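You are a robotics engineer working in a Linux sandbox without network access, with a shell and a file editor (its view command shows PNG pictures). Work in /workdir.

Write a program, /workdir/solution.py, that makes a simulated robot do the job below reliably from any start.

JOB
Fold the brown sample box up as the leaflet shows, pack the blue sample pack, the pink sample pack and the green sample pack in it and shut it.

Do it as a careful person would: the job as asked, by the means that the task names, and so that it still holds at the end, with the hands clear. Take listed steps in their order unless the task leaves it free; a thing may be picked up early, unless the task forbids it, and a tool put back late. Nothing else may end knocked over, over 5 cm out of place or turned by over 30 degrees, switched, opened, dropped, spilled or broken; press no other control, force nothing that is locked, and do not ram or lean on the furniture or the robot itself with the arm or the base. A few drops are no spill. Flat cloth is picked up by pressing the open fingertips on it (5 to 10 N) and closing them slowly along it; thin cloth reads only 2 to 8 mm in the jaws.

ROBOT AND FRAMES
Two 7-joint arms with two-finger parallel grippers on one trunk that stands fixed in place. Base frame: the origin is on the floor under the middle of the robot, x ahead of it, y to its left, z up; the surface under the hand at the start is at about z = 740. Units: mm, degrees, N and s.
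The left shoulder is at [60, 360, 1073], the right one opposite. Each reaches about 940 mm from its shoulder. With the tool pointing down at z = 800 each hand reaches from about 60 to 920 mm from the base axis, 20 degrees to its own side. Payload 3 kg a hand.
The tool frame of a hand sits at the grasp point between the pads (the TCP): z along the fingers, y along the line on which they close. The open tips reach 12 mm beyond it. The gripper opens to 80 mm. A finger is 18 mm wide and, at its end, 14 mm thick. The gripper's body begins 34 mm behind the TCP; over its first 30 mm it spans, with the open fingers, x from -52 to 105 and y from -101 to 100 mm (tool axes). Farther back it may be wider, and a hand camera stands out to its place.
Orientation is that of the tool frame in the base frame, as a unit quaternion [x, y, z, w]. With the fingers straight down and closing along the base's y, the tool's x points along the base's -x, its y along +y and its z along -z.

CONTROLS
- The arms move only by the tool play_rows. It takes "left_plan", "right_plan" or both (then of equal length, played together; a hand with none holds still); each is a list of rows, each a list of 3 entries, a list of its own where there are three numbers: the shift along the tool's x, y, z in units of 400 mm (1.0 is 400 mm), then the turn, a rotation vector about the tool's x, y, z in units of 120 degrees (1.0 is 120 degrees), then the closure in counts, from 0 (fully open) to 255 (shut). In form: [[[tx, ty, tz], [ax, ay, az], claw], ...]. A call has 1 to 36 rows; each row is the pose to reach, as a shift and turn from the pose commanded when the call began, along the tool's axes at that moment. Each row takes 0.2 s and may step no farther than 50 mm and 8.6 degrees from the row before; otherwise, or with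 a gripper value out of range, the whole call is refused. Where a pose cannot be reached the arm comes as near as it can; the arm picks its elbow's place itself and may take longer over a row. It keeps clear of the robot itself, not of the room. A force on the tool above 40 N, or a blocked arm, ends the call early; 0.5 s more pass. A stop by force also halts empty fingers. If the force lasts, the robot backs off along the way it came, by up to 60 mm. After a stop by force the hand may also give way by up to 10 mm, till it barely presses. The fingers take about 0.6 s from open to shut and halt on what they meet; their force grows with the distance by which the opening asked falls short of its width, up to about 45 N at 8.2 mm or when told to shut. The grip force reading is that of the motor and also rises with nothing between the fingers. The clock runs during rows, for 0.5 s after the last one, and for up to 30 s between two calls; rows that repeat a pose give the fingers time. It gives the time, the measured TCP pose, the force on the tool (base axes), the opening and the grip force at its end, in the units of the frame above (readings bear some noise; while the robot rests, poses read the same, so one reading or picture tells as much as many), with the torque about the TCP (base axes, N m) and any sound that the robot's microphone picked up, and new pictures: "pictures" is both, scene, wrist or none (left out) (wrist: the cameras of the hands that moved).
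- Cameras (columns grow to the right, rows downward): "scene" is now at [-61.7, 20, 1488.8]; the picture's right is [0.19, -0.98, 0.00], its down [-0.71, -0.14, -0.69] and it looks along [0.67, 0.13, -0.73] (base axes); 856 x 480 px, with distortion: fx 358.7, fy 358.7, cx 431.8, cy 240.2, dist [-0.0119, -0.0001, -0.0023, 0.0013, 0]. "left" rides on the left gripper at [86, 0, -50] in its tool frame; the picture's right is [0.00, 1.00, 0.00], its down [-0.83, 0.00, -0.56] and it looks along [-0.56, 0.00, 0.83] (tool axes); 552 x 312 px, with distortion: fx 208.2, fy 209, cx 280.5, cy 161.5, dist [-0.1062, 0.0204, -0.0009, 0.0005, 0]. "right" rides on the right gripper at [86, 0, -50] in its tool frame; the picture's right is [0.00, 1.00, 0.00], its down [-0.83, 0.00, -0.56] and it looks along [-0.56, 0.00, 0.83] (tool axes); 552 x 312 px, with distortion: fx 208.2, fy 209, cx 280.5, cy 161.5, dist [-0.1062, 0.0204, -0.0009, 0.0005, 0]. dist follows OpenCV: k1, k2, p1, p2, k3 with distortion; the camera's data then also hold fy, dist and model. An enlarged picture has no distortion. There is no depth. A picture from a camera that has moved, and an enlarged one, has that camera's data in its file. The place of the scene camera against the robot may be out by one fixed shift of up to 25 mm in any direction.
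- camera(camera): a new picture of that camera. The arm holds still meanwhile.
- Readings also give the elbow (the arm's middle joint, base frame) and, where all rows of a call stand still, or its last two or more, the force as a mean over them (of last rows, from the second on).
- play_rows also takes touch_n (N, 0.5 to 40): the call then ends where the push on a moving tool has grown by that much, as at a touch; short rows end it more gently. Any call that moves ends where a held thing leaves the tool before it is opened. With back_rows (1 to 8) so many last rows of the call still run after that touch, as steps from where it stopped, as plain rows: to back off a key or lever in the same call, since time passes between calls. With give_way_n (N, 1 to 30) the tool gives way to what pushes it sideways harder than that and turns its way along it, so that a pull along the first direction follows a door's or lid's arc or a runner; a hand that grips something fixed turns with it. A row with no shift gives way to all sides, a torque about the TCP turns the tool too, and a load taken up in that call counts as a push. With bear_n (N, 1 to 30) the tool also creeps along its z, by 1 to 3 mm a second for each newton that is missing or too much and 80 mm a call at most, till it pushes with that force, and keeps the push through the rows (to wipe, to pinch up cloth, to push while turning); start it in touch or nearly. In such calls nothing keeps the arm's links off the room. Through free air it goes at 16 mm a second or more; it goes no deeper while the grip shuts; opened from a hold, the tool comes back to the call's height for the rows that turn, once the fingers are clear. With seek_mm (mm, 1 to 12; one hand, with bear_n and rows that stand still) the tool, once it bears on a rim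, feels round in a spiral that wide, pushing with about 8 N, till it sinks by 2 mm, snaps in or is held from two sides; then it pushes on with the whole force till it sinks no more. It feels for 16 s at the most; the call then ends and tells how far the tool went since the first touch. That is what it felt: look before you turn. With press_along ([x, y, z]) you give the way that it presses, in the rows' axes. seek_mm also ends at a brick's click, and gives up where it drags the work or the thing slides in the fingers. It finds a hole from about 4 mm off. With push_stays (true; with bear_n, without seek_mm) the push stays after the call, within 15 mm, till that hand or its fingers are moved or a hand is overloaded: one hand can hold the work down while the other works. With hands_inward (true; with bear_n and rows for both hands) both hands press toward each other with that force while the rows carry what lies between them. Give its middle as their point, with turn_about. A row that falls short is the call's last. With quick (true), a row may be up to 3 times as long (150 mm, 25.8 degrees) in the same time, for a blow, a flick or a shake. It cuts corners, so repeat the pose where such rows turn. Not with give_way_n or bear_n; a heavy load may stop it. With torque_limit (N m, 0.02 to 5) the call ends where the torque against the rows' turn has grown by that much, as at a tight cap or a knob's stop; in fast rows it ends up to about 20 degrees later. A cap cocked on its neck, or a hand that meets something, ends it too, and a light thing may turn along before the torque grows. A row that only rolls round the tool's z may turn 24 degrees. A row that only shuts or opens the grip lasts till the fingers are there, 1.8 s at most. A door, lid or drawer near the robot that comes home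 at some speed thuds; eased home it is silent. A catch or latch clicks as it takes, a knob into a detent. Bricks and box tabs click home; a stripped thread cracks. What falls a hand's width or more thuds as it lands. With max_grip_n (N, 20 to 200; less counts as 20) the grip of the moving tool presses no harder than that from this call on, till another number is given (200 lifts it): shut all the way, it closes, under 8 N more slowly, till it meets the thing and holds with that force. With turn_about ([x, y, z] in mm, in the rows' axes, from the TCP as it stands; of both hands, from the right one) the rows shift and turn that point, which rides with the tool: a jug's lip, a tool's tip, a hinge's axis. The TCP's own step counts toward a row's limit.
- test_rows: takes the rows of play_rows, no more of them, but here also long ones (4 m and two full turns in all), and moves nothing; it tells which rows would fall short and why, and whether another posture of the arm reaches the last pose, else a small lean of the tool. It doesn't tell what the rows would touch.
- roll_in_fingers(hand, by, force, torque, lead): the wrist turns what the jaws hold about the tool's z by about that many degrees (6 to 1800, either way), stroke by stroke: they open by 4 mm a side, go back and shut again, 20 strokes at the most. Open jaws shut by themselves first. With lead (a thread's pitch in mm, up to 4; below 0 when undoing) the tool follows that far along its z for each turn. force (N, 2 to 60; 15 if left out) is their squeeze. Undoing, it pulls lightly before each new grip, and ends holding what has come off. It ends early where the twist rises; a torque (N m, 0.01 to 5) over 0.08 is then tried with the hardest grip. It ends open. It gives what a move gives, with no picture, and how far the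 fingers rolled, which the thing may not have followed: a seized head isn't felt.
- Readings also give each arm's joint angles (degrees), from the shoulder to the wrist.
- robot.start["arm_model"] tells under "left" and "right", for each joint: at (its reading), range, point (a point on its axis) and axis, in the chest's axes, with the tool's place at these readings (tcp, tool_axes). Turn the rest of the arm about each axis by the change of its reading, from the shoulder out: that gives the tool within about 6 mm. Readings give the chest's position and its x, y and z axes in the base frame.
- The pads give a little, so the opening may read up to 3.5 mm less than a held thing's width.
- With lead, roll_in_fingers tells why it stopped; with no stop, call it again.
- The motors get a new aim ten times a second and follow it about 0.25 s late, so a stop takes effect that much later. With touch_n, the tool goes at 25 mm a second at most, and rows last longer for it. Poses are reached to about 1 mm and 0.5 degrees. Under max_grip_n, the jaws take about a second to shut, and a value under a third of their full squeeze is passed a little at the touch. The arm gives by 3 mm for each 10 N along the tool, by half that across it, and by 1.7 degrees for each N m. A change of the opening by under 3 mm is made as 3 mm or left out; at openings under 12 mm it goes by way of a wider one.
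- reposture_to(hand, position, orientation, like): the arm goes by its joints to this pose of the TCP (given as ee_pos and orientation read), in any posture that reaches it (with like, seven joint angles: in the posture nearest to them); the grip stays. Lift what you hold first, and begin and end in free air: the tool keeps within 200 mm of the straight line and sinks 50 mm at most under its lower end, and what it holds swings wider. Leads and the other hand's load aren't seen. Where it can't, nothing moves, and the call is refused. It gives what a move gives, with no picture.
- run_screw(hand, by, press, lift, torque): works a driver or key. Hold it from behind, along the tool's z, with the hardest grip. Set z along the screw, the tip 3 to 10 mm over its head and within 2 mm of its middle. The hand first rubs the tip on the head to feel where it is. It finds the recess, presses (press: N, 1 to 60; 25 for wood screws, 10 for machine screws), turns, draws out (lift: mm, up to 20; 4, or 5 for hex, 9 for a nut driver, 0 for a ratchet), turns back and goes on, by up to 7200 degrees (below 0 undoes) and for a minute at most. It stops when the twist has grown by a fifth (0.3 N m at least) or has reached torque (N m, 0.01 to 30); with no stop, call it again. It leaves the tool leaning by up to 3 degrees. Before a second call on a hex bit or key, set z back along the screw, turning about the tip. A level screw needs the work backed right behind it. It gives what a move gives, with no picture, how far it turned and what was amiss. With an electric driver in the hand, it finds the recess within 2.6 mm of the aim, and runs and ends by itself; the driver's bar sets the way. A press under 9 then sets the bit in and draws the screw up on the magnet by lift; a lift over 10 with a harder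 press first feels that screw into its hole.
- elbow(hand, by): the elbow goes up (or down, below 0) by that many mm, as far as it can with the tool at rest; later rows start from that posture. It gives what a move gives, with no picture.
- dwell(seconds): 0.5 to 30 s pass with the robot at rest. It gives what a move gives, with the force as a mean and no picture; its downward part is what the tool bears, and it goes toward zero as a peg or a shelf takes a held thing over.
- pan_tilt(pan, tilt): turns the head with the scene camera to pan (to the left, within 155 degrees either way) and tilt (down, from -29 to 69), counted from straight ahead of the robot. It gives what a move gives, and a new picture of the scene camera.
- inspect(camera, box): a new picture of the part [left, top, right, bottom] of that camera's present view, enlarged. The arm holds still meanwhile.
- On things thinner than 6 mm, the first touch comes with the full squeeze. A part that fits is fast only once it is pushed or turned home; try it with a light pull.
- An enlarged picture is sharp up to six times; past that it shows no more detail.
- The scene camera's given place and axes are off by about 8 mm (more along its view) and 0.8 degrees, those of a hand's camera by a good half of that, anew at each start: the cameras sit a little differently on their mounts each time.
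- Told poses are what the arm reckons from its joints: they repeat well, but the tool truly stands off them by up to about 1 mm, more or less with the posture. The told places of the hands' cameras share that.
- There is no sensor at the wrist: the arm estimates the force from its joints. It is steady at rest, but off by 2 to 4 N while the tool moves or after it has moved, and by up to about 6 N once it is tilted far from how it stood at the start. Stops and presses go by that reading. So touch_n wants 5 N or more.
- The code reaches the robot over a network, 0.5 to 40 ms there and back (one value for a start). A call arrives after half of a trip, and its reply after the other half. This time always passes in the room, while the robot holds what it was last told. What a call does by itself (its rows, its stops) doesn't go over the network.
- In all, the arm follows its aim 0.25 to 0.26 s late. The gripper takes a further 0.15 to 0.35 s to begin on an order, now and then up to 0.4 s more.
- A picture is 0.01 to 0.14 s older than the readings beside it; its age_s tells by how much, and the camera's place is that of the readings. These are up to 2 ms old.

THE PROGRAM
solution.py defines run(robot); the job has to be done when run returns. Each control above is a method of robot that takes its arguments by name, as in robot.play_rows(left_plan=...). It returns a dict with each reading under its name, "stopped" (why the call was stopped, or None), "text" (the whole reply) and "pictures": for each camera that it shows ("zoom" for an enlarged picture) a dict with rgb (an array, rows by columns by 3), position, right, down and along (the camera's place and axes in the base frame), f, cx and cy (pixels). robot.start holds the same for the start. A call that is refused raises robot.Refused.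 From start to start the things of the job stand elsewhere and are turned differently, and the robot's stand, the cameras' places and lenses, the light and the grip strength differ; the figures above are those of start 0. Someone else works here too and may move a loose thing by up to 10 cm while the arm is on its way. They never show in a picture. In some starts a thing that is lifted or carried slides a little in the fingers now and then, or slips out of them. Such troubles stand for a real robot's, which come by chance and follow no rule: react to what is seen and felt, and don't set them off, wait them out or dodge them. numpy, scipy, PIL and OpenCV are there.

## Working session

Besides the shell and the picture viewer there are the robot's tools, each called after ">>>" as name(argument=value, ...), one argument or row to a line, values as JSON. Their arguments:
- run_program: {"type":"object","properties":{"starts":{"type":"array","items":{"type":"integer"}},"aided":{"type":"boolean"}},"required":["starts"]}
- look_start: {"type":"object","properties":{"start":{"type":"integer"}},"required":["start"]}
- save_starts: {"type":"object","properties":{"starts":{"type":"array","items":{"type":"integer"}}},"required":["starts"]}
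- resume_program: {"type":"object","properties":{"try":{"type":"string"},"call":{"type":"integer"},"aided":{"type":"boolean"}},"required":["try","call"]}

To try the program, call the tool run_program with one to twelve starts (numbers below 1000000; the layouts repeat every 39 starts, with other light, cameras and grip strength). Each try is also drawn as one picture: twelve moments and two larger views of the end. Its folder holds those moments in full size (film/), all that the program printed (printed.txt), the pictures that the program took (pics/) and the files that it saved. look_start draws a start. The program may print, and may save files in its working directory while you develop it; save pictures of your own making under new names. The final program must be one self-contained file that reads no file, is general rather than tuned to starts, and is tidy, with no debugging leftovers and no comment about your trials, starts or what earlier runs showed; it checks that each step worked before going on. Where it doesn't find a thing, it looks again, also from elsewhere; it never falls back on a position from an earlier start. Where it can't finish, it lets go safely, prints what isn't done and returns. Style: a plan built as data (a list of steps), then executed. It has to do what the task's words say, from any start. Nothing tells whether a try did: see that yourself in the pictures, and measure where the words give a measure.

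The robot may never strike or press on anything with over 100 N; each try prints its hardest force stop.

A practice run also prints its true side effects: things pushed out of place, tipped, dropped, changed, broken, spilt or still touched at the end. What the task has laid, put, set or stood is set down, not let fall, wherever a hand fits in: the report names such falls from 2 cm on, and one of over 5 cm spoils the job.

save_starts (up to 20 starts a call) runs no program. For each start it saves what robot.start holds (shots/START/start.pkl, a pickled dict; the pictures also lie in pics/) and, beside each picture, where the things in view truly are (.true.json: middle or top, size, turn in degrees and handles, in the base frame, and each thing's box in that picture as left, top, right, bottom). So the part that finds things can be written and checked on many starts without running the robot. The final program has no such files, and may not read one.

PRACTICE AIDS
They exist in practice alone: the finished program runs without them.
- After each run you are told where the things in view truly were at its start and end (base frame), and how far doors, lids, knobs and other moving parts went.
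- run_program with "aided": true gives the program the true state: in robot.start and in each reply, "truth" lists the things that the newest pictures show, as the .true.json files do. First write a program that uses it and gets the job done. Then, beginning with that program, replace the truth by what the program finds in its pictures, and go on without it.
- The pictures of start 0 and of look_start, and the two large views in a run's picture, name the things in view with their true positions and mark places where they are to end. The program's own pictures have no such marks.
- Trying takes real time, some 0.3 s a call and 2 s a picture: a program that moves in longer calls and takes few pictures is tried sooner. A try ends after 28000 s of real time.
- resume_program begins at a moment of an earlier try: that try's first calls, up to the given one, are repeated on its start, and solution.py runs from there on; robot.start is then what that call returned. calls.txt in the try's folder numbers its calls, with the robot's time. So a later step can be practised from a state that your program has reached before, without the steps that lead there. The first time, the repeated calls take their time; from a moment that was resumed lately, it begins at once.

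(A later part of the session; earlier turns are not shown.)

```bash
cd /workdir && cat src/b_eyes.py
```

```text
# ------------------------------------------------------------------------- model of the box

def mirrored(outline):
    return [(-x, y) for x, y in outline]


def symmetric(half):
    return half + mirrored(half[::-1])


def both_sides(name, parent, outline):
    """A pair of panels; {} in the parent's name stands for the side."""
    return {f'{side} {name}': (parent.format(side), points)
            for side, points in (('near', outline), ('far', mirrored(outline)))}


# Each panel's parent and its outline on the flat blank, from one end of its crease to the other.
# The crease between the floor and the back wall stays on the table, and their angles count from it.
OUTLINES = {
    'floor': ('table', symmetric([(91.5, 81.6), (91.5, -81.6)])),
    **both_sides('side', 'floor', [(91.5, -78.2), (139.6, -78.2), (139.6, 78.2), (91.5, 78.2)]),
    **both_sides('front ear', '{} side', [(95, -78.2), (95, -139), (127.7, -139), (137.7, -119), (137.7, -78.2)]),
    **both_sides('back ear', '{} side', [(95, 78.2), (95, 134), (127.7, 134), (137.7, 114), (137.7, 78.2)]),
    'front wall': ('floor', symmetric([(93, -81.6), (93, -129.7)])),
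    'wall top': ('front wall', symmetric([(88.5, -129.7), (88.5, -136.5)])),
    'inner wall': ('wall top', symmetric([(88.5, -136.5), (86, -184.5)])),
    'back wall': ('table', symmetric([(91.5, 81.6), (91.5, 129.7)])),
    'lid': ('back wall', symmetric([(87, 129.7), (87, 282.7)])),
    **both_sides('wing', 'lid', [(87, 133.5), (101, 141), (116, 158), (127, 180), (127, 262), (87, 276)]),
    'flap': ('lid', symmetric([(83, 282.7), (70.5, 322)])),
}


class Panel:
    """A convex piece of the blank, in the box frame as it lies flat."""

    def __init__(self, parent, outline):
        points = np.array([(x, y, CARD / 2) for x, y in outline])
        edges = np.roll(points, -1, axis=0) - points
        normals = np.cross(edges, UP) / np.linalg.norm(edges, axis=1, keepdims=True)
        self.normals = normals * np.sign(normals[0] @ (points[0] - points.mean(0)))
        self.limits = (self.normals * points).sum(1)
        self.parent, self.hinge = parent, points[0]
        self.axis = np.cross(UP, self.normals[-1])
        self.corners = np.concatenate([points - UP * CARD / 2, points + UP * CARD / 2])
        samples = [(start + unit(edge) * way, normal) for start, edge, normal in zip(points, edges, self.normals)
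                   for way in np.arange(RIM_STEP / 2, np.linalg.norm(edge), RIM_STEP)]
        self.rim, self.outward = map(np.array, zip(*samples))

    def contains(self, points):
        return (points @ self.normals.T < self.limits).all(1)

    def rim_clear_of(self, panels, distance):
        """The points of the rim, and their normals, that have none of these panels so far beyond them."""
        free = ~np.any([panel.contains(self.rim + self.outward * distance) for panel in panels], axis=0)
        return self.rim[free], self.outward[free]


RIM_STEP = 2.5
PANELS = {name: Panel(*entry) for name, entry in OUTLINES.items()}
CUT_EDGES = {name: panel.rim_clear_of(PANELS.values(), 0.3) for name, panel in PANELS.items()}
BLANK_OUTLINE = [np.concatenate(part) for part in zip(*(p.rim_clear_of(PANELS.values(), 9) for p in PANELS.values()))]


def placed_panels(box, angles):
    """Turn and shift that take each panel from the flat blank to the base frame."""
    places = {}
    for name, panel in PANELS.items():
        (R, shift), fold = places.get(panel.parent, (box.R, box.origin)), turn(panel.axis, angles[name])
        places[name] = R @ fold, shift + R @ (panel.hinge - fold @ panel.hinge)
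    return places


def solids(places):
    return [PANELS[name].corners @ R.T + shift for name, (R, shift) in places.items()]


def visible_cut_edges(places, eye):
    """Points on the cut edges that can be seen from eye, and how squarely each one is seen."""
    points = np.concatenate([CUT_EDGES[name][0] @ R.T + shift for name, (R, shift) in places.items()])
    normals = np.concatenate([CUT_EDGES[name][1] @ R.T for name, (R, _) in places.items()])
    rays = (eye - points) / np.linalg.norm(eye - points, axis=1, keepdims=True)
    facing = (rays * normals).sum(1)
    points, rays, facing = points[facing > 0], rays[facing > 0], facing[facing > 0]
    for name, (R, shift) in places.items():
        start, way = (points - shift) @ R, rays @ R
        length = (CARD / 2 - start[:, 2]) / (way[:, 2] + 1e-9)
        facing[(length > 0.5) & PANELS[name].contains(start + way * length[:, None])] = 0
    return points, facing


class Pack(Frame):
    """A pack with the middle of its underside so far over the table, and one end raised by pitch."""

    def __init__(self, x, y, yaw, underside=0.0, pitch=0.0):
        super().__init__(x, y, yaw)
        self.underside, self.pitch = underside, pitch

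    def corners(self):
        signs = [(a, b, c) for a in (-1, 1) for b in (-1, 1) for c in (-1, 1)]
        corners = signs * (vec(*PACK) / 2 - 0.7) @ turn((0, 1, 0), self.pitch)
        return self.to_base(corners + UP * (self.underside + PACK[2] / 2))


# ---------------------------------------------------------------------------------- pictures

# A tint is a pair of log colour ratios, which shade and exposure leave alone; these count from the table's.
TINT_AXES = np.array([(0.75, 1), (-1, 0), (0.25, -1)], np.float32)
ROOM_TINT = (0.065, 0.05)       # the median of a wide view
TINTS = {'table': (0, 0), 'card': (0.12, 0.5), 'blue': (-0.11, -0.52), 'pink': (0.32, 0.22), 'green': (-0.24, -0.09)}

GRID = 4.0       # mm per cell in a map of the table
MAP_X, MAP_Y = np.meshgrid(np.arange(150, 1100, GRID), np.arange(-900, 750, GRID), indexing='ij')


def sample(image, pixels, outside=0.0):
    pixels = np.asarray(pixels, np.float32)
    grid = pixels if pixels.ndim == 3 else pixels[None]
    return cv2.remap(image, grid, None, cv2.INTER_LINEAR, borderValue=outside).reshape(pixels.shape[:-1] + image.shape[2:])


def filled(shape, outlines):
    """A mask of the convex hulls of these sets of pixels."""
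    mask = np.zeros(shape, np.uint8)
    for pixels in outlines:
        cv2.fillConvexPoly(mask, cv2.convexHull((np.clip(pixels, -4000, 4000) * 16).astype(np.int32)), 1, shift=4)
    return mask


def disc(radius):
    return cv2.getStructuringElement(cv2.MORPH_ELLIPSE, (2 * radius + 1,) * 2)


def climb(score, start, steps, halvings=3):
    """Searches along one value after the other, in ever smaller steps; gives the best values and their score."""
    values, best = np.array(start, float), score(start)
    for level in range(halvings + 1):
        for _ in range(6):
            before = best
            for step in np.diag(steps)[np.flatnonzero(steps)] / 2 ** level:
                for sign in (1, -1):
                    while (trial := score(values + sign * step)) > best:
                        values, best = values + sign * step, trial
            if best == before:
                break
    return values, best


class Camera:
    """What is learnt about a camera: how it sits on its mount (shift, then turn) and the tint it gives the table."""

    def __init__(self, spread):
        self.spread, self.error, self.tint = np.repeat(spread, 3), np.zeros(6), np.zeros(2)


class View:
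    """A picture without distortion, and the camera that took it."""

    def __init__(self, picture, camera):
        self.camera, rgb = camera, picture['rgb']
        self.K = np.array([(picture['f'], 0, picture['cx']), (0, picture.get('fy', picture['f']), picture['cy']), (0, 0, 1)])
        if 'dist' in picture:
            rgb = cv2.undistort(rgb, self.K, vec(*picture['dist']))
        self.told_place = vec(*picture['position'])
        self.told_axes = np.column_stack([picture[axis] for axis in ('right', 'down', 'along')])
        levels = np.log(cv2.GaussianBlur(rgb.astype(np.float32), (0, 0), 0.8) + 4)
        self.shape, self.light, self.tint = rgb.shape[:2], levels.mean(2), levels @ TINT_AXES
        self.correct(camera.error)

    def correct(self, error):
        self.eye = self.told_place + self.told_axes @ error[:3]
        self.axes = self.told_axes @ Rotation.from_rotvec(np.radians(error[3:])).as_matrix()

    def project(self, points):
        rays = (points - self.eye) @ self.axes @ self.K.T
        return rays[..., :2] / np.maximum(rays[..., 2:], 1)

    def on_level(self, rays, height):
        return self.eye + rays * (TABLE + height - self.eye[2]) / np.minimum(rays[..., 2:], -1e-3)

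    def points_at(self, pixels, height):
        return self.on_level(np.insert(pixels, 2, 1, axis=-1) @ np.linalg.inv(self.K).T @ self.axes.T, height)

    def from_above(self, image, height=0):
        return sample(image, self.project(np.dstack([MAP_X, MAP_Y, np.full_like(MAP_X, TABLE + height)])))

    def likeness(self, name):
        """From 1 for pixels of this tint to -1 for those of another one."""
        tint = self.tint - self.camera.tint.astype(np.float32)
        off = {n: np.hypot(tint[..., 0] - a, tint[..., 1] - b) for n, (a, b) in TINTS.items()}
        own, size = off.pop(name), np.hypot(*TINTS[name])
        rival = np.minimum(np.min(list(off.values()), axis=0), size)
        return np.clip((rival - own) / size * 1.6, -1, 1).astype(np.float32)

    def covered(self, bodies):
        return filled(self.shape, [self.project(corners) for corners in bodies])

    def learn_tint(self, card):
        self.camera.tint = np.median(self.tint[self.covered(card) > 0], axis=0) - TINTS['card']


# ---------------------------------------------------------------------------- finding the box

def search_table(view, angles, near, yaws):
    """Where on the table a box of this shape covers most card, to a few mm and degrees, and what share."""
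    half = int(360 / GRID)
    card = np.pad(view.from_above(view.likeness('card')), half)
    found = []
    for yaw in yaws:
        shadows = [view.on_level(corners - view.eye, 0) - near.origin
                   for corners in solids(placed_panels(Frame(near.x, near.y, yaw), angles))]
        stencil = filled((2 * half + 1,) * 2, [points[:, 1::-1] / GRID + half for points in shadows])
        _, score, _, (column, line) = cv2.minMaxLoc(cv2.matchTemplate(card, stencil.astype(np.float32), cv2.TM_CCORR))
        found.append((score - abs(wrap(yaw - near.yaw)), Frame(MAP_X[line, column], MAP_Y[line, column], yaw),
                      score / stencil.sum()))
    return max(found, key=lambda entry: entry[0])[1:]


Fit = namedtuple('Fit', 'score box angles')


class BoxMatcher:
    """Scores a box against an enlarged picture: card within its outline, dotted flutes along its cut edges."""

    def __init__(self, view):
        self.view, self.card = view, view.likeness('card')
        xx, yy, xy = (cv2.Sobel(view.light, cv2.CV_32F, *order) for order in ((2, 0), (0, 2), (1, 1)))
        dots = cv2.GaussianBlur(np.sqrt(np.abs(xx * yy - xy * xy)), (0, 0), 1.3)
        self.flutes = np.minimum(dots, 0.4) * cv2.dilate((self.card > 0).astype(np.uint8), disc(3)) - 0.08

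    def score(self, box, angles):
        places = placed_panels(box, angles)
        mask = self.view.covered(solids(places))
        points, facing = visible_cut_edges(places, self.view.eye)
        edges = sample(self.flutes, self.view.project(points)) @ np.minimum(2 * facing, 1)
        return cv2.mean(self.card, mask)[0] * cv2.countNonZero(mask) + 80 * edges

    def refine(self, box, angles, names, step):
        def unpack(values):
            return Frame(*values[:3]), {**angles, **dict(zip(names, values[3:]))}

        values, score = climb(lambda v: self.score(*unpack(v)), [box.x, box.y, box.yaw] + [angles[n] for n in names],
                              step * vec(1, 1, 0.5, *[1.5] * len(names)), 2)
        return Fit(score, *unpack(values))

    def fit(self, box, angles, loose):
        """Each loose panel is tried at all angles, and taken to be at another one only for a clear gain."""
        score, box, angles = self.refine(box, angles, [], 3)
        for name in loose:
            trials = [{**angles, name: angle} for angle in np.arange(0, 112, 2.5)]
            gains = [self.score(box, trial) - 4 * min(abs(trial[name] - angles[name]), 20) for trial in trials]
            if max(gains) > score:
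                angles = trials[np.argmax(gains)]
                score = self.score(box, angles)
        return self.refine(box, angles, loose, 1.5)


def outline_in(view, blank, reach_px):
    """Points of the flat blank's outline, with the place and the normal of the edge that the view shows for each."""
    points, outward = BLANK_OUTLINE
    hidden_face = ((view.eye - blank.to_base(points)) * (outward @ blank.R.T)).sum(1) < 0
    points = points + UP * CARD / 2 * hidden_face[:, None]
    pixels = view.project(blank.to_base(points))
    along = view.project(blank.to_base(points + np.cross(UP, outward))) - pixels
    normals = along[:, ::-1] * (1, -1) / np.linalg.norm(along, axis=1, keepdims=True)
    normals *= np.sign(((view.project(blank.to_base(points + outward)) - pixels) * normals).sum(1, keepdims=True))
    ways = np.linspace(-reach_px, reach_px, 41)
    profiles = sample(view.likeness('card'), pixels[:, None] + ways[:, None] * normals[:, None], np.nan)
    clean = (profiles[:, :5].mean(1) > 0.4) & (profiles[:, -5:].mean(1) < -0.4) & np.isfinite(profiles).all(1)
    edge = pixels + normals * reach_px * profiles.mean(1, keepdims=True)
    return points[clean], edge[clean], normals[clean]


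def calibrate(views, blanks):
    """Finds the blank's place and each camera's error together, from the outline in all the views."""
    cameras = list(dict.fromkeys(view.camera for view in views))
    spread = np.concatenate([camera.spread for camera in cameras])

    def misses(values):
        blank, errors = Frame(*values[:3]), dict(zip(cameras, values[3:].reshape(-1, 6)))
        found = [values[3:] / spread]
        for view, (points, edge, normals) in zip(views, outlines):
            view.correct(errors[view.camera])
            off = ((view.project(blank.to_base(points)) - edge) * normals).sum(1)
            found.append(0.5 * off / (1 + off ** 2) ** 0.25)
        return np.concatenate(found)

    values = np.concatenate([(blanks[-1].x, blanks[-1].y, blanks[-1].yaw)] + [camera.error for camera in cameras])
    for reach_px in (9, 5, 4):
        outlines = [outline_in(view, blank, reach_px) for view, blank in zip(views, blanks)]
        values = least_squares(misses, values).x
        miss = np.sqrt(np.mean(misses(values) ** 2))
        blanks = [Frame(*values[:3])] * len(views)
    for camera, error in zip(cameras, values[3:].reshape(-1, 6)):
        camera.error = error
    return blanks[0] if miss < 0.4 and min(len(points) for points, _, _ in outlines) > 100 else None


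def bare_table(view):
    """The cells of the map that show the table, which is greener than what is round it."""
    redness = view.from_above(view.tint[..., 0] - np.float32(view.camera.tint[0]) - 0.03)
    return cv2.GaussianBlur(redness, (0, 0), 1.0) < -0.002


def table_edges(table):
    """x of the table's front edge and y of its left one."""
    xs, ys = MAP_X[:, 0], MAP_Y[0]
    share = table[:, (ys > -600) & (ys < 280)].mean(1)
    steps = (share[6:] - share[:-6])[xs[3:-3] < 650]
    front = xs[3 + np.argmax(np.convolve(steps, np.ones(5), 'same'))] + 12     # its front face is in view too
    share = table[(xs > front + 10) & (xs < front + 300)].mean(0)
    steps = (share[:-6] - share[6:]) * (ys[3:-3] > 150)
    return front, ys[3 + np.argmax(np.convolve(steps, np.ones(5), 'same'))]


# -------------------------------------------------------------------------- finding the packs

def pack_patches(view, allowed, height=PACK[2]):
    """For each colour, the hull of the patch at an allowed place that has the most of it."""
    patches, taken = {}, np.zeros(view.shape, np.uint8)
    for colour in ('pink', 'green', 'blue'):       # blue comes last: all labels have a blue band
        likeness = view.likeness(colour)
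        pixels = cv2.medianBlur(((likeness > 0) & (taken == 0)).astype(np.uint8), 3)
        _, labels, stats, _ = cv2.connectedComponentsWithStats(cv2.dilate(pixels, disc(6)))
        most = 450       # mm2
        for label in np.flatnonzero(stats[1:, cv2.CC_STAT_AREA] > 250) + 1:
            patch = (labels == label) & (pixels > 0)
            hull = cv2.convexHull(np.argwhere(patch)[:, ::-1].astype(np.float32))[:, 0]
            points, fill = view.points_at(hull, height), likeness[patch].sum() / max(cv2.contourArea(hull), 1)
            area = cv2.contourArea(points[:, :2].astype(np.float32))
            if fill > 0.15 and most < area * fill and area < 15000 and allowed(points.mean(0)):
                most, patches[colour] = area * fill, hull
        if colour in patches:
            taken |= cv2.dilate(filled(view.shape, [patches[colour]]), disc(1))
    return patches


def rough_pack(view, patch, underside=0):
    (x, y), (a, b), angle = cv2.minAreaRect(view.points_at(patch, underside + 13)[:, :2].astype(np.float32))
    return Pack(x, y, angle if a > b else angle + 90, underside)


class Sighting:
    """A pack's patch in a view; hidden marks where something nearer may cover more of it."""

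    def __init__(self, view, patch, hidden=0):
        inside = filled(view.shape, [patch])
        self.view, self.area = view, inside.sum()
        self.worth = cv2.GaussianBlur(np.where(inside, 1, hidden - 1.0).astype(np.float32), (0, 0), 1.0)

    def score(self, pack):
        mask = self.view.covered([pack.corners()])
        return cv2.mean(self.worth, mask)[0] * cv2.countNonZero(mask) / self.area


def fit_pack(sightings, guess, steps):
    """Lays the pack's outline on its patches; steps are along it, across it, in yaw, in height and in pitch."""
    def unpack(values):
        return Pack(*guess.to_base((*values[:2], 0))[:2], *values[2:])

    values, score = climb(lambda v: np.mean([sighting.score(unpack(v)) for sighting in sightings]),
                          (0, 0, guess.yaw, guess.underside, guess.pitch), steps)
    return unpack(values), score


# -------------------------------------------------------------------------------------- eyes

class Eyes:
    """Keeps track of the table, the box and the packs."""

    def __init__(self, arms):
        self.arms = arms
        self.cameras = {'scene': Camera((15, 0.8)), 'left': Camera((4, 0.45)), 'right': Camera((4, 0.45))}
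        self.edge = self.left = self.box = None     # the table's front edge and left edge, the box frame
        self.obstacles = None                       # points taken up by the leaflet, or beyond the table
        self.angles, self.packs, self.sightings = dict.fromkeys(PANELS, 0.0), {}, {}
        self.window = self.card_seen = None         # the last close look at the box

    def view(self, camera):
        return View(self.arms.call('camera', camera=camera)['pictures'][camera], self.cameras[camera])

    def enlarged(self):
        return View(self.arms.call('inspect', camera='scene', box=self.window)['pictures']['zoom'], self.cameras['scene'])

    def close_look(self, wide, bodies):
        pixels = wide.project(np.concatenate(bodies))
        size = np.array([250, 140])
        corner = np.clip((pixels.min(0) + pixels.max(0) - size) / 2, 0, wide.shape[::-1] - size).astype(int)
        self.window = [*corner.tolist(), *(corner + size).tolist()]
        view = self.enlarged()
        self.card_seen = cv2.dilate((view.likeness('card') > -0.3).astype(np.uint8), disc(2))
        return view

    def box_in_place(self):
        """A box that has been moved shows card where there was none."""
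        fresh = ((self.enlarged().likeness('card') > 0.4) & (self.card_seen == 0)).astype(np.uint8)
        return cv2.morphologyEx(fresh, cv2.MORPH_OPEN, disc(1)).sum() < 200

    def view_from_above(self, hand, target, bearing):
        """The hand's camera looks at target from this bearing, as far as the arm reaches."""
        way = target[:2] + 110 * heading(bearing) - SHOULDER[hand]
        place = SHOULDER[hand] + unit(way) * min(np.linalg.norm(way), 740)
        self.arms.travel({hand: Pose(vec(*place, TABLE + 240), axes(-UP, vec(*(place - target[:2]), 0)), 80)}, 240)
        self.arms.wait(0.5)
        return self.view(hand)

    def find_blank(self):
        for pan in (-4, -4, -35, 25):
            wide = View(self.arms.call('pan_tilt', pan=pan, tilt=48)['pictures']['scene'], self.cameras['scene'])
            wide.camera.tint = np.median(wide.tint, axis=(0, 1)) - ROOM_TINT
            blank, share = search_table(wide, self.angles, Frame(600, -100, 180), range(0, 360, 3))
            if share > 0.5:
                return wide, blank
        raise Trouble('the flat box is nowhere to be seen')

    def blank_in(self, view, rough):
        """The card also tells the camera's colour cast."""
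        view.learn_tint(solids(placed_panels(rough, self.angles)))
        blank, _ = search_table(view, self.angles, rough, rough.yaw + np.arange(-4, 5))
        view.learn_tint(solids(placed_panels(blank, self.angles)))
        return blank

    def survey(self):
        """Finds the flat blank, and learns the cameras' errors by looking at it from several sides."""
        for _ in range(3):
            wide, rough = self.find_blank()
            views = [self.close_look(wide, solids(placed_panels(rough, self.angles)))]
            for hand, bearings in (('right', (290, 225, 160)), ('left', (110, 190))):
                views += [self.view_from_above(hand, rough.to_base((0, 70, 0)), bearing) for bearing in bearings]
                self.arms.park(hand)
            if self.box_in_place():
                self.box = calibrate(views, [self.blank_in(view, rough) for view in views])
                if self.box:
                    return self.map_table()
        raise Trouble('the views of the flat box do not agree')

    def map_table(self):
        view = self.view('scene')
        table = bare_table(view)
        self.edge, self.left = table_edges(table)
        self.look()
        bodies = solids(placed_panels(self.box, self.angles)) + [pack.corners() for pack in self.packs.values()]
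        known = view.from_above(cv2.dilate(view.covered(bodies), disc(2))) > 0
        unknown = (~table & ~known & (MAP_X > self.edge + 100)).astype(np.uint8)
        large = cv2.morphologyEx(unknown, cv2.MORPH_OPEN, disc(10)) > 0
        self.obstacles = np.column_stack([MAP_X[large], MAP_Y[large]])

    def look(self, shapes=()):
        """Measures the box and the packs anew; shapes are the angles that some panels may have got to."""
        wide = self.view('scene')
        loose = [name for name in PANELS if shapes and all(name in shape for shape in shapes)]
        if self.angles['back wall'] > 10 and 'back wall' not in loose:
            loose.insert(0, 'back wall')      # it sags under the lid's weight
        guesses = [{**self.angles, **shape} for shape in ({}, *shapes)]
        found = [search_table(wide, angles, self.box, self.box.yaw + np.arange(-180, 180, 4)) for angles in guesses]
        (box, share), angles = max(zip(found, guesses), key=lambda entry: entry[0][1])
        if share < 0.3:
            raise Trouble('the box is nowhere to be seen')
        close = self.close_look(wide, solids(placed_panels(box, angles)))
        matcher = BoxMatcher(close)
        _, self.box, self.angles = max((matcher.fit(box, angles, loose) for (box, _), angles in zip(found, guesses)),
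                                       key=lambda fit: fit.score)
        if self.angles['lid'] < 10:
            self.find_packs(wide, close)

    def on_table(self, point, margin=-35):
        return self.edge + margin < point[0] < self.edge + 560 and -800 < point[1] < self.left - margin

    def in_tray(self, pack):
        x, y, _ = self.box.to_local(pack.origin)
        return abs(x) < SIDE_X and abs(y) < END_Y

    def lying_flat(self, view, patch):
        return rough_pack(view, patch, CARD * self.in_tray(rough_pack(view, patch)))

    def packs_in(self, view):
        """The packs that lie wholly within the view, taken to lie flat, each with its sighting."""
        def distance(points):
            return np.linalg.norm((points.mean(0) - view.eye)[:2])

        patches, found = pack_patches(view, self.on_table), {}
        walls = [body for body in solids(placed_panels(self.box, self.angles)) if body[:, 2].max() > TABLE + 15]
        rough = {colour: self.lying_flat(view, patch) for colour, patch in patches.items()}
        for colour, patch in patches.items():
            if patch.min() > 3 and (patch.max(0) < np.subtract(view.shape[::-1], 4)).all():
                nearer = [body for body in walls + [pack.corners() for pack in rough.values()]
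                          if distance(body) < distance(rough[colour].corners()) - 10]
                sighting = Sighting(view, patch, view.covered(nearer))
                found[colour] = fit_pack([sighting], rough[colour], (4, 4, 4, 0, 0))[0], sighting
        return found

    def find_packs(self, *views):
        """Later views count for more.  A pack in the tray may be covered; for any other, the left hand looks round."""
        found = {c: (pack, self.sightings[c]) for c, pack in self.packs.items() if self.in_tray(pack)}
        for view in views:
            found.update(self.packs_in(view))
        for x, y, bearing in ((170, 300, 150), (170, 50, 150), (330, 100, 130), (170, -250, 120)):
            if len(found) < len(COLOURS):
                found = {**self.packs_in(self.view_from_above('left', vec(self.edge + x, y), bearing)), **found}
        self.arms.park()
        if len(found) < len(COLOURS):
            raise Trouble(' and '.join(f'the {c} pack' for c in COLOURS if c not in found) + ' cannot be found')
        for colour in COLOURS:
            self.packs[colour], self.sightings[colour] = found[colour]

    def pack_below(self, hand, colour):
        """A pack whose outline is not that of a flat one leans on something; the earlier view then helps."""
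        view, last = self.view(hand), self.packs[colour]
        patch = pack_patches(view, lambda point: np.linalg.norm(point - last.origin) < 200).get(colour)
        if patch is None:
            raise Trouble(f'the {colour} pack is no longer there')
        sighting, start = Sighting(view, patch), rough_pack(view, patch, 25)
        pack, score = fit_pack([sighting], self.lying_flat(view, patch), (4, 4, 4, 0, 0))
        if score < 0.86:
            both = [sighting, self.sightings[colour]]
            fits = [fit_pack(both, Pack(start.x, start.y, yaw, 25, 25), (4,) * 5) for yaw in range(0, 360, 45)]
            raised, better = max(fits, key=lambda fit: fit[1])
            if better > score and raised.underside > pack.underside + 5:
                pack = raised
        self.packs[colour] = pack
        return pack

    def pack_in_hand(self, hand, colour):
        """Where the held pack is; it may have slid along the pads."""
        view, pose = self.view(hand), self.arms.measured(hand)
        held = Pack(*pose.p[:2], np.degrees(np.arctan2(pose.R[1, 0], pose.R[0, 0])), pose.p[2] - TABLE - TIP - GRIP_HEIGHT)
        patch = pack_patches(view, lambda point: True, held.underside + PACK[2] / 2).get(colour)
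        if patch is None or self.packs[colour].pitch:
            return held
        return fit_pack([Sighting(view, patch)], held, (6, 0, 0, 0, 0))[0]
```

```bash
cd /workdir && cat src/z_debug.py; cat mk; cat mr; cat S; cat fin; cat dev/short.sh; cat dev/rep.py; ls dev runs | tail -80
```

```text
# ======== debug overlay
import pickle as _pk, os as _os, traceback as _tb
np.set_printoptions(precision=1,suppress=True,linewidth=200)
TRUTH={}; _LOG=open('log.txt','w'); _PICS=[]; _J=[None]
def log(*a): print(*a,file=_LOG,flush=True)
_NAMES={'right side':'near side','left side':'far side','right front ear':'near front ear','left front ear':'far front ear','right back ear':'near back ear','left back ear':'far back ear',
 'right lid wing':'near wing','left lid wing':'far wing','lid flap':'flap'}
_ORD=['floor','near side','far side','near front ear','far front ear','near back ear','far back ear','front wall','wall top','inner wall','near wing','far wing','flap','back wall','lid']
_ab=lambda n:'TIP' if n=='floor' else ''.join(w[0] for w in n.split()).upper()
def _tang():
    o={}
    for n,t in TRUTH.items():
        if 'now' in t: n=n.replace('brown sample box ',''); o[_NAMES.get(n,n)]=t['now']
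    return o
def _state():
    b=TRUTH.get('brown sample box'); a=_tang()
    if not b: return ''
    return f"box({b['centre'][0]:.0f},{b['centre'][1]:.0f},{b['yaw']%360:.0f}"+(f",t{b['tilt']}" if b.get('tilt') else '')+") "+' '.join(f"{_ab(n)}{a[n]:.0f}" for n in _ORD if abs(a.get(n,0))>2)
def _packs():
    b=TRUTH.get('brown sample box'); o=''
    if not b: return ''
    B=Frame(*b['centre'][:2],b['yaw'])
    for c in COLOURS:
        t=TRUTH.get(c+' sample pack')
        if t: p=B.to_local(t['centre']); o+=f" {c[0]}({p[0]:.0f},{p[1]:.0f},{p[2]:.0f},{wrap(t['yaw']-B.yaw,180):.0f}"+(f",t{t['tilt']}" if t.get('tilt') else '')+")"
    return o
_call=Arms.call; _N=[0]
def _dcall(s,control,**kw):
    _N[0]+=1
    if not TRUTH:
        for t in s.robot.start.get('truth') or []: TRUTH[t['name']]=t
    r=_call(s,control,**kw)
    for t in r.get('truth') or []: TRUTH[t['name']]=dict(t,n=_N[0])
    if r.get('pictures') and SAVE:
        _pk.dump(dict(control=control,kw={k:v for k,v in kw.items() if 'plan' not in k},pictures={k:{a:(cv2.imencode('.png',b)[1] if a=='rgb' else b) for a,b in c.items()} for k,c in r['pictures'].items()},truth=dict(TRUTH),n=_N[0],step=_STEP[0],aim={h:tuple(s.aim[h]) for h in HANDS},read={k:v for k,v in s.readings.items() if k.startswith(('left_','right_'))}),open(f'p{_N[0]:04d}.pkl','wb'))
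    ex=[l[:200] for l in r['text'].split('\n') if any(w in l for w in('heard','leant','out of reach'))]
    if r['stopped'] and 'as much as' not in r['stopped']: ex.append(r['stopped'][:70]+' '+''.join(l[-24:] for l in r['text'].split('\n') if 'hardest' in l))
    if ex: log('   !',_N[0],*ex)
    if VERBOSE and any(v in _STEP[0] for v in VERBOSE) and control=='play_rows':
        B=_J[0].eyes.box if _J[0] else Frame(0,0,0); f=lambda v:'['+' '.join(f'{x:.1f}' for x in v)+']'
        log('     ',_N[0],*[f"{h[0].upper()}{f(B.to_local(s.measured(h).p))} f{f(B.R.T@s.force(h))} w{s.width(h):.1f} g{s.readings[h+'_gripper_force']:.0f}" for h in HANDS if h+'_plan' in kw],_state() if r.get('truth') else '')
    return r
Arms.call=_dcall; _STEP=['start']
_carry=carry_out
_DEPTH=[0]
def carry_out(job,step):
    _J[0]=job; top=not _DEPTH[0]
    if top:
        if FROM[0] and FROM[0] not in step.what: return True
        FROM[0]=None
        if UNTIL and UNTIL in step.what: return False
    act=step.act; acted=[]
    def a(k):
        acted.append(k); _STEP[0]=step.what
        log(f"{_N[0]} t{job.arms.readings['clock']:.0f} {'' if top else 'NEED# '}{step.what}"+(f' #{k+1}' if k else ''),('<- '+_state()+' '+_cmp(job)+(_packs() if 'pack' in step.what else '')) if k or not top else '')
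        try: act(k)
        except Trouble as e: log('   TROUBLE',str(e)[:200]); raise
    _DEPTH[0]+=1
    try: ok=_carry(job,step._replace(act=a))
    except Trouble as e: log('   FAILED with',e); raise
    finally: _DEPTH[0]-=1
    if acted: log('   ','ok' if ok else 'FAILED',_state(),_packs() if any(w in step.what for w in('pack','lid')) else '',_cmp(job))
    return ok
def _cmp(job):
    E=job.eyes; b=TRUTH.get('brown sample box'); T=_tang()
    if not b: return f"seen({E.box.x:.0f},{E.box.y:.0f},{E.box.yaw%360:.0f}) "+' '.join(f"{_ab(n)}{E.angles[n]:.0f}" for n in _ORD if E.angles[n]>2)+''.join(f" {c[0]}({E.box.to_local(p.origin)[0]:.0f},{E.box.to_local(p.origin)[1]:.0f},{wrap(p.yaw-E.box.yaw,180):.0f})" for c,p in E.packs.items() if any(w in _STEP[0] for w in('pack','room')))
    tip=b.get('tilt') or 0; T['floor']=tip; T['back wall']=T.get('back wall',0)-tip; b=dict(b,centre=vec(*b['centre'])-turn(UP,b['yaw'])@vec(0,END_Y*(1-heading(tip)[0]),0))
    return f"err({E.box.x-b['centre'][0]:.1f},{E.box.y-b['centre'][1]:.1f},{wrap(E.box.yaw-b['yaw']):.1f}) "+' '.join(f"{_ab(n)}{E.angles[n]-T.get(n,0):+.0f}" for n in _ORD if n in T and abs(E.angles[n]-T[n])>4 and n not in('wall top','inner wall'))
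_cs=Job.choose_station
def _dcs(s):
    _cs(s)
    if RESUME: s.station=Frame(*RESUME['station'],180); s.berth=Frame(max(s.station.x,s.eyes.edge+115),s.station.y,180)
    log(f'edge {s.eyes.edge:.0f} left {s.eyes.left:.0f} station {s.station.x:.0f} {s.station.y:.0f}',_state(),_packs(),_cmp(s))
Job.choose_station=_dcs
_sv=Eyes.survey
def _dsv(s):
    if not RESUME: return _sv(s)
    for k,(e,t) in RESUME['cams'].items():
        if k!='zoom': s.cameras[k].error,s.cameras[k].tint=vec(*e),vec(*t)
    s.edge,s.left,s.box,s.obstacles=RESUME['edge'],RESUME['left'],Frame(*RESUME['box']),np.zeros((0,2)); s.angles.update(RESUME['angles']); s.arms.clicks=2*(s.angles['front wall']>80)
    s.packs={c:Pack(*p) for c,p in RESUME['packs'].items()}; s.sightings=dict.fromkeys(COLOURS)
    s.look()
Eyes.survey=_dsv
_run=run
def run(robot):
    try: _run(robot)
    except Exception: log(_tb.format_exc()); raise
    log('end',_N[0])
DROPS=[]
_carryp=Job.carry
def _dcarry(s,goal,sag):
    B=s.eyes.box
    if DROPS and abs(B.to_local(goal.p)[1])<30 and 'pack the '+DROPS[0][0] in _STEP[0]:
        _,x,y,dyaw=DROPS.pop(0); log('   DROP',x,y,dyaw)
        _carryp(s,Pose(B.to_base((x,y,goal.p[2]-TABLE)),turn(UP,dyaw)@goal.R,0),sag); s.arms.grip('left',50); s.arms.wait(1); s.arms.go('left',s.arms.aim['left'].raised(30)); s.arms.grip('left',0); raise Trouble('dropped')
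    _carryp(s,goal,sag)
Job.carry=_dcarry
_pb=Eyes.pack_below
def _dpb(s,hand,c):
    p=_pb(s,hand,c); q=s.box.to_local(p.origin)
    if p.underside>3: log(f'   below {c} ({q[0]:.0f},{q[1]:.0f},{p.underside+9:.0f},{wrap(p.yaw-s.box.yaw,180):.0f}) true',_packs())
    return p
Eyes.pack_below=_dpb
SPLIT=[]
_mv=Arms.move
def _dmv(s,paths,step=45.0,**o):
    if SPLIT and SPLIT[0]<=_N[0]<=SPLIT[1] and len(list(paths.values())[0])>1:
        for ps in zip(*paths.values()): _mv(s,{h:[p] for h,p in zip(paths,ps)},step,**o)
    else: _mv(s,paths,step,**o)
Arms.move=_dmv
ABORT=[]
_mv2=Arms.move
def _dmv2(s,paths,step=45.0,**o):
    _mv2(s,paths,step,**o)
    if ABORT and 'shut' in _STEP[0] and _tang().get('lid',0)>ABORT[0]: ABORT.pop(0); raise Trouble('aborted')
Arms.move=_dmv2
#!/bin/bash
# usage: ./mk eyesfile 'python settings'
cd /workdir; cat src/a_base.py src/$1.py src/c_job.py src/z_debug.py > solution.py
echo "SAVE=True; VERBOSE=(); FROM=[None]; UNTIL=None; SEED={}; RESUME=None" >> solution.py; echo "$2" >> solution.py; python3 -m py_compile solution.py
#!/usr/bin/env python3
# ./mr 070_start57 386 'shut the lid' [settings] : builds solution.py for a resume at that call (real vision)
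import sys,subprocess
exec(open('/workdir/dev/off.py').read())
run,n,step=sys.argv[1],int(sys.argv[2]),sys.argv[3]
R=load(run); cams,b,_=calib(R); d=[d for d in R if d['n']<=n][-1]; h=[l for l in open(f'runs/{run}/log.txt') if l.startswith('edge')][0].split(); b=tbox(d)
S=dict(cams={k:(c.error.round(3).tolist(),c.tint.round(4).tolist()) for k,c in cams.items()},edge=float(h[1]),left=float(h[3]),station=(float(h[5]),float(h[6])),box=(b.x,b.y,b.yaw),angles=tang(d),packs={c:(tpack(d,c).x,tpack(d,c).y,tpack(d,c).yaw) for c in COLOURS})
subprocess.run(['./mk','b_eyes',f"VERBOSE=('',); RESUME={S!r}; FROM=[{step!r}]\n"+(sys.argv[4] if len(sys.argv)>4 else '')]); print('state of call',d['n'])
#!/usr/bin/env python3
# brief summary of runs: ./S 070
import sys,glob,re
for d in sorted(glob.glob(f'/workdir/runs/{sys.argv[1]}*')):
    L=[l.rstrip() for l in open(d+'/log.txt') if not l.startswith('      ')]
    print('==',d.split('/')[-1],L[0][:150] if L else '')
    step=''
    for i,l in enumerate(L[1:]):
        if re.match(r'\d+ t\d+',l):
            step=l
            if '#' in l: print('  ',re.sub(r' (NS|FS|NFE|FFE)(89|90)','',l)[:190])
        elif 'TROUBLE' in l: print('  ',step[:45],l.strip()[:110])
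        elif 'FAILED' in l or 'Error' in l: print('  ',step[:45],l.strip()[:190])
    ok=[l for l in L if l.startswith('    ok')]
    print('   last:',step[:40],re.sub(r' (NS|FS|NFE|FFE|NBE|FBE)(88|89|90)','',ok[-1])[6:200] if ok else '',L[-1][:100] if L else '')
#!/bin/bash
# clean build
cd /workdir; d=${1:-src}; cat $d/a_base.py $d/b_eyes.py $d/c_job.py > solution.py; python3 -m py_compile solution.py && wc -l solution.py
#!/bin/bash
# verbose log of the newest run without the constant angles
d=${1:-$(ls -d runs/* | tail -1)}; sed -E 's/ (NS|FS|NFE|FFE)(88|89|90)//g; s/ FW(89|90) WT8. IW9.//' $d/log.txt | cut -c1-${2:-170}
def rep(path,*pairs):
    s=open(path).read()
    for a,b in zip(pairs[::2],pairs[1::2]):
        assert s.count(a)==1,(s.count(a),a[:80])
        s=s.replace(a,b)
    open(path,'w').write(s)
def between(path,a,b,new):
    s=open(path).read(); assert s.count(a)==1,(s.count(a),a); i=s.index(a); j=s.index(b,i) if b else len(s)
    open(path,'w').write(s[:i]+new+s[j:])
A,B,C,Z='src/a_base.py','src/b_eyes.py','src/c_job.py','src/z_debug.py'
067_start30
068_start30
069_start0
069_start20
069_start24
069_start8
070_start40
070_start41
070_start45
070_start46
070_start49
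070_start54
070_start57
070_start59
070_start60
070_start64
070_start67
070_start71
071_start40
071_start42
071_start43
071_start44
071_start45
071_start47
071_start51
071_start54
071_start62
071_start64
071_start66
071_start69
072_start42
073_start42
074_start42
075_start42
076_start57
077_start100
077_start102
077_start114
077_start116
077_start78
077_start87
077_start89
077_start91
077_start92
077_start94
077_start95
077_start97
081_start104
081_start107
081_start109
081_start113
081_start115
081_start506
081_start522
081_start528
081_start531
081_start540
081_start541
081_start94
082_start115
083_start540
084_start540
085_start540
086_start540
087_start540
088_start540
089_start540
090_start540
091_start40
091_start41
091_start42
091_start43
091_start44
091_start45
091_start46
091_start47
091_start49
091_start51
091_start54
091_start59
```

```bash
cd /workdir && for s in 40 44; do echo == $s; grep -n -A14 "fold the far wing" runs/091_start$s/log.txt | sed -E 's/ (NS|FS|NFE|FFE)(88|89|90)//g; s/ FW(89|90) WT8. IW9.//' | cut -c1-190 | head -48; done
```

```text
== 40
187:228 t448 fold the far wing up 
188-      229 L[40.3 168.8 126.9] f[0.7 0.8 2.0] w0.0 g19 box(608,-57,179,t31) NBE90 FBE85 NW91 BW31
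189-      231 L[39.9 221.4 23.3] f[-0.3 2.8 0.7] w0.0 g20 box(608,-57,179,t31) NBE90 FBE85 NW91 BW31
190-      232 R[-144.8 244.0 19.4] f[1.3 0.9 -0.9] w0.0 g22 box(608,-57,179,t31) NBE90 FBE85 NW91 BW31
191-      233 L[39.5 221.4 16.4] f[2.9 -4.5 11.2] w0.0 g19 R[-144.8 244.6 14.5] f[1.5 1.1 3.0] w0.0 g22 box(609,-57,179,t31) NBE90 FBE85 NW91 BW31
192-      234 L[39.7 221.5 15.5] f[3.3 -5.8 17.2] w0.0 g20 box(609,-57,179,t31) NBE90 FBE85 NW91 BW31
193-      235 L[39.6 221.5 15.1] f[4.8 -7.4 21.0] w0.0 g19 box(609,-57,179,t31) NBE90 FBE85 NW91 BW31
194-      236 L[39.6 221.6 15.0] f[5.6 -8.1 22.8] w0.0 g19 box(609,-58,179,t31) NBE90 FBE85 NW91 BW31
195-      237 R[-140.7 244.1 15.0] f[-5.9 -1.7 -0.4] w0.0 g22 box(609,-58,179,t31) NBE90 FBE85 NW91 BW31
196-      238 R[-138.2 246.4 16.2] f[-15.4 1.1 -1.2] w0.0 g21 box(610,-59,179,t31) NBE90 FBE85 NW91 FW2 BW31
197-      239 R[-116.4 244.2 44.7] f[-0.0 2.1 -0.9] w0.0 g23 box(610,-59,178,t31) NBE90 FBE85 NW91 BW31
198-   TROUBLE the fingertip has slipped off the edge
199-      240 R[-113.2 256.4 103.0] f[0.3 1.4 -0.1] w0.0 g22 box(610,-59,178,t31) NBE90 FBE85 NW91 BW31
200-      241 L[39.7 209.1 60.1] f[-1.1 1.9 -0.6] w0.0 g20 box(610,-56,178,t31) NBE90 FBE85 NW91 BW31
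201-      242 R[130.7 455.1 189.0] f[-0.5 0.8 -0.9] w0.0 g22 box(610,-56,178,t31) NBE90 FBE85 NW91 BW31
--
203:247 t489 fold the far wing up #2 <- box(610,-56,178,t31) NBE90 FBE85 NW91 BW31 err(-3.7,-0.8,0.7) 
204-      248 L[39.6 168.2 127.0] f[-1.4 1.5 -0.3] w0.0 g20 box(610,-56,178,t31) NBE90 FBE85 NW91 BW31
205-      250 L[39.8 221.0 23.3] f[-0.6 1.4 1.5] w0.0 g20 box(610,-56,178,t31) NBE90 FBE85 NW91 BW31
206-      251 R[-144.7 243.9 19.9] f[1.0 1.2 0.5] w0.0 g22 box(610,-56,178,t31) NBE90 FBE85 NW91 BW31
207-      252 L[39.5 221.9 16.5] f[2.9 0.5 10.8] w0.0 g19 R[-144.4 244.5 14.6] f[1.8 2.4 3.5] w0.0 g22 box(611,-57,178,t31) NBE90 FBE85 NW91 BW31
208-      253 L[39.6 221.8 15.6] f[5.3 -2.0 16.8] w0.0 g20 box(611,-57,178,t31) NBE90 FBE85 NW91 BW31
209-      254 L[39.6 221.9 15.2] f[7.0 -3.5 20.4] w0.0 g20 box(611,-57,178,t31) NBE90 FBE85 NW91 BW31
210-      255 L[39.5 221.9 15.1] f[7.8 -4.3 22.4] w0.0 g20 box(611,-57,178,t31) NBE90 FBE85 NW91 BW31
211-      256 R[-140.5 244.1 14.6] f[-5.6 -1.5 -0.8] w0.0 g22 box(611,-57,178,t31) NBE90 FBE85 NW91 BW31
212-      257 R[-137.8 246.4 16.1] f[-18.3 2.6 -1.8] w0.0 g22 box(612,-58,178,t31) NBE90 FBE85 NW91 BW31
213-      258 R[-116.0 244.2 45.5] f[-0.1 0.8 -1.4] w0.0 g22 box(613,-58,178,t31) NBE90 FBE85 NW91 BW31
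214-   TROUBLE the fingertip has slipped off the edge
215-      259 R[-112.0 256.3 103.3] f[0.1 0.4 0.2] w0.0 g21 box(613,-58,178,t31) NBE90 FBE85 NW91 BW31
216-      260 L[39.6 208.5 61.8] f[-1.1 2.6 -0.3] w0.0 g20 box(613,-56,177,t31) NBE90 FBE85 NW91 BW31
217-      261 R[127.0 457.9 190.2] f[-0.0 0.7 -1.6] w0.0 g22 box(613,-56,177,t31) NBE90 FBE85 NW91 BW31
--
219:266 t528 fold the far wing up #3 <- box(613,-56,177,t31) NBE90 FBE85 NW91 BW31 err(-4.2,-1.1,0.8) 
220-      267 L[39.5 168.6 127.3] f[0.8 2.4 -1.0] w0.0 g20 box(613,-56,177,t31) NBE90 FBE85 NW91 BW31
221-      269 L[39.0 221.0 23.3] f[-0.8 2.3 -0.1] w0.0 g19 box(613,-56,177,t31) NBE90 FBE85 NW91 BW31
222-      270 R[-144.1 244.5 20.3] f[-1.0 -0.3 1.2] w0.0 g22 box(613,-56,177,t31) NBE90 FBE85 NW91 BW31
223-      271 L[39.7 221.5 16.3] f[2.4 0.7 12.0] w0.0 g20 R[-145.1 244.8 14.4] f[-0.7 0.6 3.5] w0.0 g22 box(613,-56,177,t31) NBE90 FBE85 NW91 BW31
224-      272 L[39.7 221.7 15.6] f[4.6 -1.9 18.2] w0.0 g20 box(613,-56,177,t31) NBE90 FBE85 NW91 BW31
225-      273 L[39.6 221.7 15.3] f[6.1 -3.6 21.8] w0.0 g20 box(613,-56,177,t31) NBE90 FBE85 NW91 BW31
226-      274 L[39.6 221.8 15.2] f[6.9 -4.2 23.5] w0.0 g20 box(613,-56,177,t31) NBE90 FBE85 NW91 BW31
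227-      275 R[-140.6 244.3 14.7] f[-8.3 -0.1 0.2] w0.0 g22 box(613,-56,177,t31) NBE90 FBE85 NW91 BW31
228-      276 R[-138.0 246.3 15.5] f[-19.0 2.5 -0.8] w0.0 g22 box(614,-57,177,t31) NBE90 FBE85 NW91 BW31
229-      277 R[-116.4 244.2 44.7] f[0.8 0.8 -1.9] w0.0 g22 box(614,-57,177,t31) NBE90 FBE85 NW91 BW31
230-   TROUBLE the fingertip has slipped off the edge
231-      278 R[-112.5 256.1 102.5] f[-0.6 0.2 -1.8] w0.0 g22 box(614,-57,177,t31) NBE90 FBE85 NW91 BW31
232-      279 L[39.7 208.4 60.7] f[0.3 2.7 -0.4] w0.0 g20 box(614,-55,177,t31) NBE90 FBE85 NW91 BW31
233-      280 R[121.1 459.9 189.7] f[0.3 0.4 -2.3] w0.0 g22 box(614,-55,177,t31) NBE90 FBE85 NW91 BW31
--
== 44
192:236 t473 fold the far wing up 
193-      237 L[40.0 168.6 127.2] f[-0.4 -2.3 1.4] w0.0 g16 box(571,-56,178,t31) NBE87 FBE87 NW90 BW31
194-      239 L[40.4 221.7 24.2] f[-0.2 -2.7 -0.4] w0.0 g16 box(571,-56,178,t31) NBE87 FBE87 NW90 BW31
195-      240 R[-144.2 244.0 19.4] f[-1.8 0.6 -0.6] w0.0 g18 box(571,-56,178,t31) NBE87 FBE87 NW90 BW31
196-      241 L[39.4 221.8 16.9] f[0.5 -1.3 10.9] w0.0 g16 R[-144.8 244.8 14.7] f[1.2 0.7 4.6] w0.0 g18 box(571,-56,178,t31) NBE87 FBE87 NW90 BW31
197-      242 L[39.6 222.0 15.8] f[3.3 -4.1 18.4] w0.0 g17 box(571,-56,178,t31) NBE87 FBE87 NW90 BW31
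198-      243 L[39.6 222.0 15.6] f[4.1 -4.9 20.4] w0.0 g16 box(571,-56,178,t31) NBE87 FBE87 NW90 BW31
199-      244 L[39.6 222.0 15.6] f[4.9 -5.6 22.4] w0.0 g16 box(571,-56,178,t31) NBE87 FBE87 NW90 BW31
200-      245 R[-139.1 244.3 14.7] f[-5.1 0.1 -0.8] w0.0 g18 box(571,-56,178,t31) NBE87 FBE87 NW90 BW31
201-      246 R[-136.7 245.7 15.3] f[-17.4 1.0 -1.0] w0.0 g18 box(572,-57,178,t31) NBE87 FBE87 NW90 BW31
202-      247 R[-135.7 246.7 15.3] f[-20.8 2.5 -1.9] w0.0 g18 box(572,-58,177,t31) NBE87 FBE87 NW90 BW31
203-      248 R[-114.0 244.7 45.5] f[-1.3 1.3 -1.3] w0.0 g18 box(573,-58,177,t31) NBE87 FBE87 NW90 BW31
204-   TROUBLE the fingertip has slipped off the edge
205-      249 R[-110.3 255.2 103.1] f[0.3 1.3 -1.9] w0.0 g18 box(573,-58,177,t31) NBE87 FBE87 NW90 BW31
206-      250 L[40.2 209.0 61.0] f[-1.3 -1.1 -0.8] w0.0 g16 box(573,-55,177,t31) NBE87 FBE87 NW90 BW31
--
209:256 t514 fold the far wing up #2 <- box(573,-55,177,t31) NBE87 FBE87 NW90 BW31 err(-0.7,-1.4,0.3) 
210-      257 L[40.2 168.8 127.2] f[0.7 -1.0 0.4] w0.0 g16 box(573,-55,177,t31) NBE87 FBE87 NW90 BW31
211-      259 L[40.8 222.1 23.2] f[-0.1 -0.3 0.5] w0.0 g16 box(573,-55,177,t31) NBE87 FBE87 NW90 BW31
212-      260 R[-145.1 244.2 19.4] f[-0.4 2.8 -1.4] w0.0 g18 box(573,-55,177,t31) NBE87 FBE87 NW90 BW31
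213-      261 L[40.1 221.2 16.6] f[3.3 -6.5 11.4] w0.0 g16 R[-144.6 244.5 14.8] f[-0.9 2.5 3.6] w0.0 g18 box(573,-55,177,t31) NBE87 FBE87 NW90 BW31
214-      262 L[39.9 221.4 15.9] f[5.7 -8.5 17.4] w0.0 g16 box(573,-56,177,t31) NBE87 FBE87 NW90 BW31
215-      263 L[39.6 221.8 15.7] f[6.8 -9.8 20.5] w0.0 g16 box(573,-56,177,t31) NBE87 FBE87 NW90 BW31
216-      264 L[39.6 221.8 15.6] f[5.9 -10.0 22.1] w0.0 g16 box(573,-56,177,t31) NBE87 FBE87 NW90 BW31
217-      265 R[-139.1 243.9 14.8] f[-5.1 0.8 0.6] w0.0 g18 box(573,-56,177,t31) NBE87 FBE87 NW90 BW31
218-      266 R[-136.7 245.4 16.0] f[-17.1 2.2 -0.6] w0.0 g19 box(574,-57,177,t31) NBE87 FBE87 NW90 BW31
219-      267 R[-136.2 245.9 16.0] f[-20.1 2.3 -0.8] w0.0 g18 box(574,-57,177,t31) NBE87 FBE87 NW90 BW31
220-      268 R[-114.3 244.2 45.8] f[-1.7 1.1 -1.3] w0.0 g18 box(574,-57,177,t31) NBE87 FBE87 NW90 BW31
221-   TROUBLE the fingertip has slipped off the edge
222-      269 R[-110.3 256.4 104.4] f[-2.2 1.5 -0.7] w0.0 g18 box(575,-57,177,t31) NBE87 FBE87 NW90 BW31
223-      270 L[40.2 208.4 61.4] f[-0.5 0.9 0.0] w0.0 g16 box(575,-55,176,t31) NBE87 FBE87 NW90 BW31
--
226:276 t553 fold the far wing up #3 <- box(575,-55,176,t31) NBE87 FBE87 NW90 BW31 err(-1.1,-1.4,0.6) 
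227-      277 L[40.6 169.0 126.7] f[-3.0 -1.4 -0.1] w0.0 g16 box(575,-55,176,t31) NBE87 FBE87 NW90 BW31
228-      279 L[40.0 222.0 22.8] f[-2.2 -2.5 0.3] w0.0 g15 box(575,-55,176,t31) NBE87 FBE87 NW90 BW31
229-      280 R[-145.2 244.3 20.0] f[-0.7 1.7 -1.2] w0.0 g18 box(575,-55,176,t31) NBE87 FBE87 NW90 BW31
230-      281 L[39.9 221.8 16.7] f[2.5 -6.7 13.2] w0.0 g16 R[-144.6 244.6 14.7] f[-1.7 2.1 2.0] w0.0 g18 box(575,-55,177,t31) NBE87 FBE87 NW90 BW31
231-      282 L[39.9 221.9 16.0] f[4.5 -8.7 18.7] w0.0 g16 box(575,-55,177,t31) NBE87 FBE87 NW90 BW31
232-      283 L[39.8 221.9 15.9] f[4.8 -9.0 19.4] w0.0 g16 box(575,-55,177,t31) NBE87 FBE87 NW90 BW31
233-      284 L[39.8 222.0 15.8] f[5.4 -9.5 21.0] w0.0 g16 box(575,-56,177,t31) NBE87 FBE87 NW90 BW31
234-      285 R[-139.2 244.6 14.6] f[-4.6 2.7 -0.1] w0.0 g18 box(575,-56,177,t31) NBE87 FBE87 NW90 BW31
235-      286 R[-136.8 245.8 15.5] f[-15.4 3.1 -2.1] w0.0 g18 box(575,-56,176,t31) NBE87 FBE87 NW90 BW31
236-      287 R[-135.5 246.8 15.4] f[-20.0 3.9 -1.3] w0.0 g18 box(575,-57,176,t31) NBE87 FBE87 NW90 BW31
237-      288 R[-117.3 246.8 48.1] f[-10.4 5.4 5.0] w0.0 g19 box(575,-57,176,t31) NBE87 FBE87 NW90 FW58 BW31
238-      289 R[-141.2 244.5 17.7] f[-1.4 1.0 0.4] w0.0 g18 box(575,-57,176,t31) NBE87 FBE87 NW90 FW25 BW31
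239-      290 R[-75.2 244.3 24.0] f[-3.3 3.2 3.2] w0.0 g18 box(576,-58,176,t31) NBE87 FBE87 NW90 FW158 BW31
240-      292 R[-104.6 245.2 91.2] f[-0.5 1.5 -2.3] w0.0 g18 box(576,-58,176,t31) NBE87 FBE87 NW90 FW92 BW31
```

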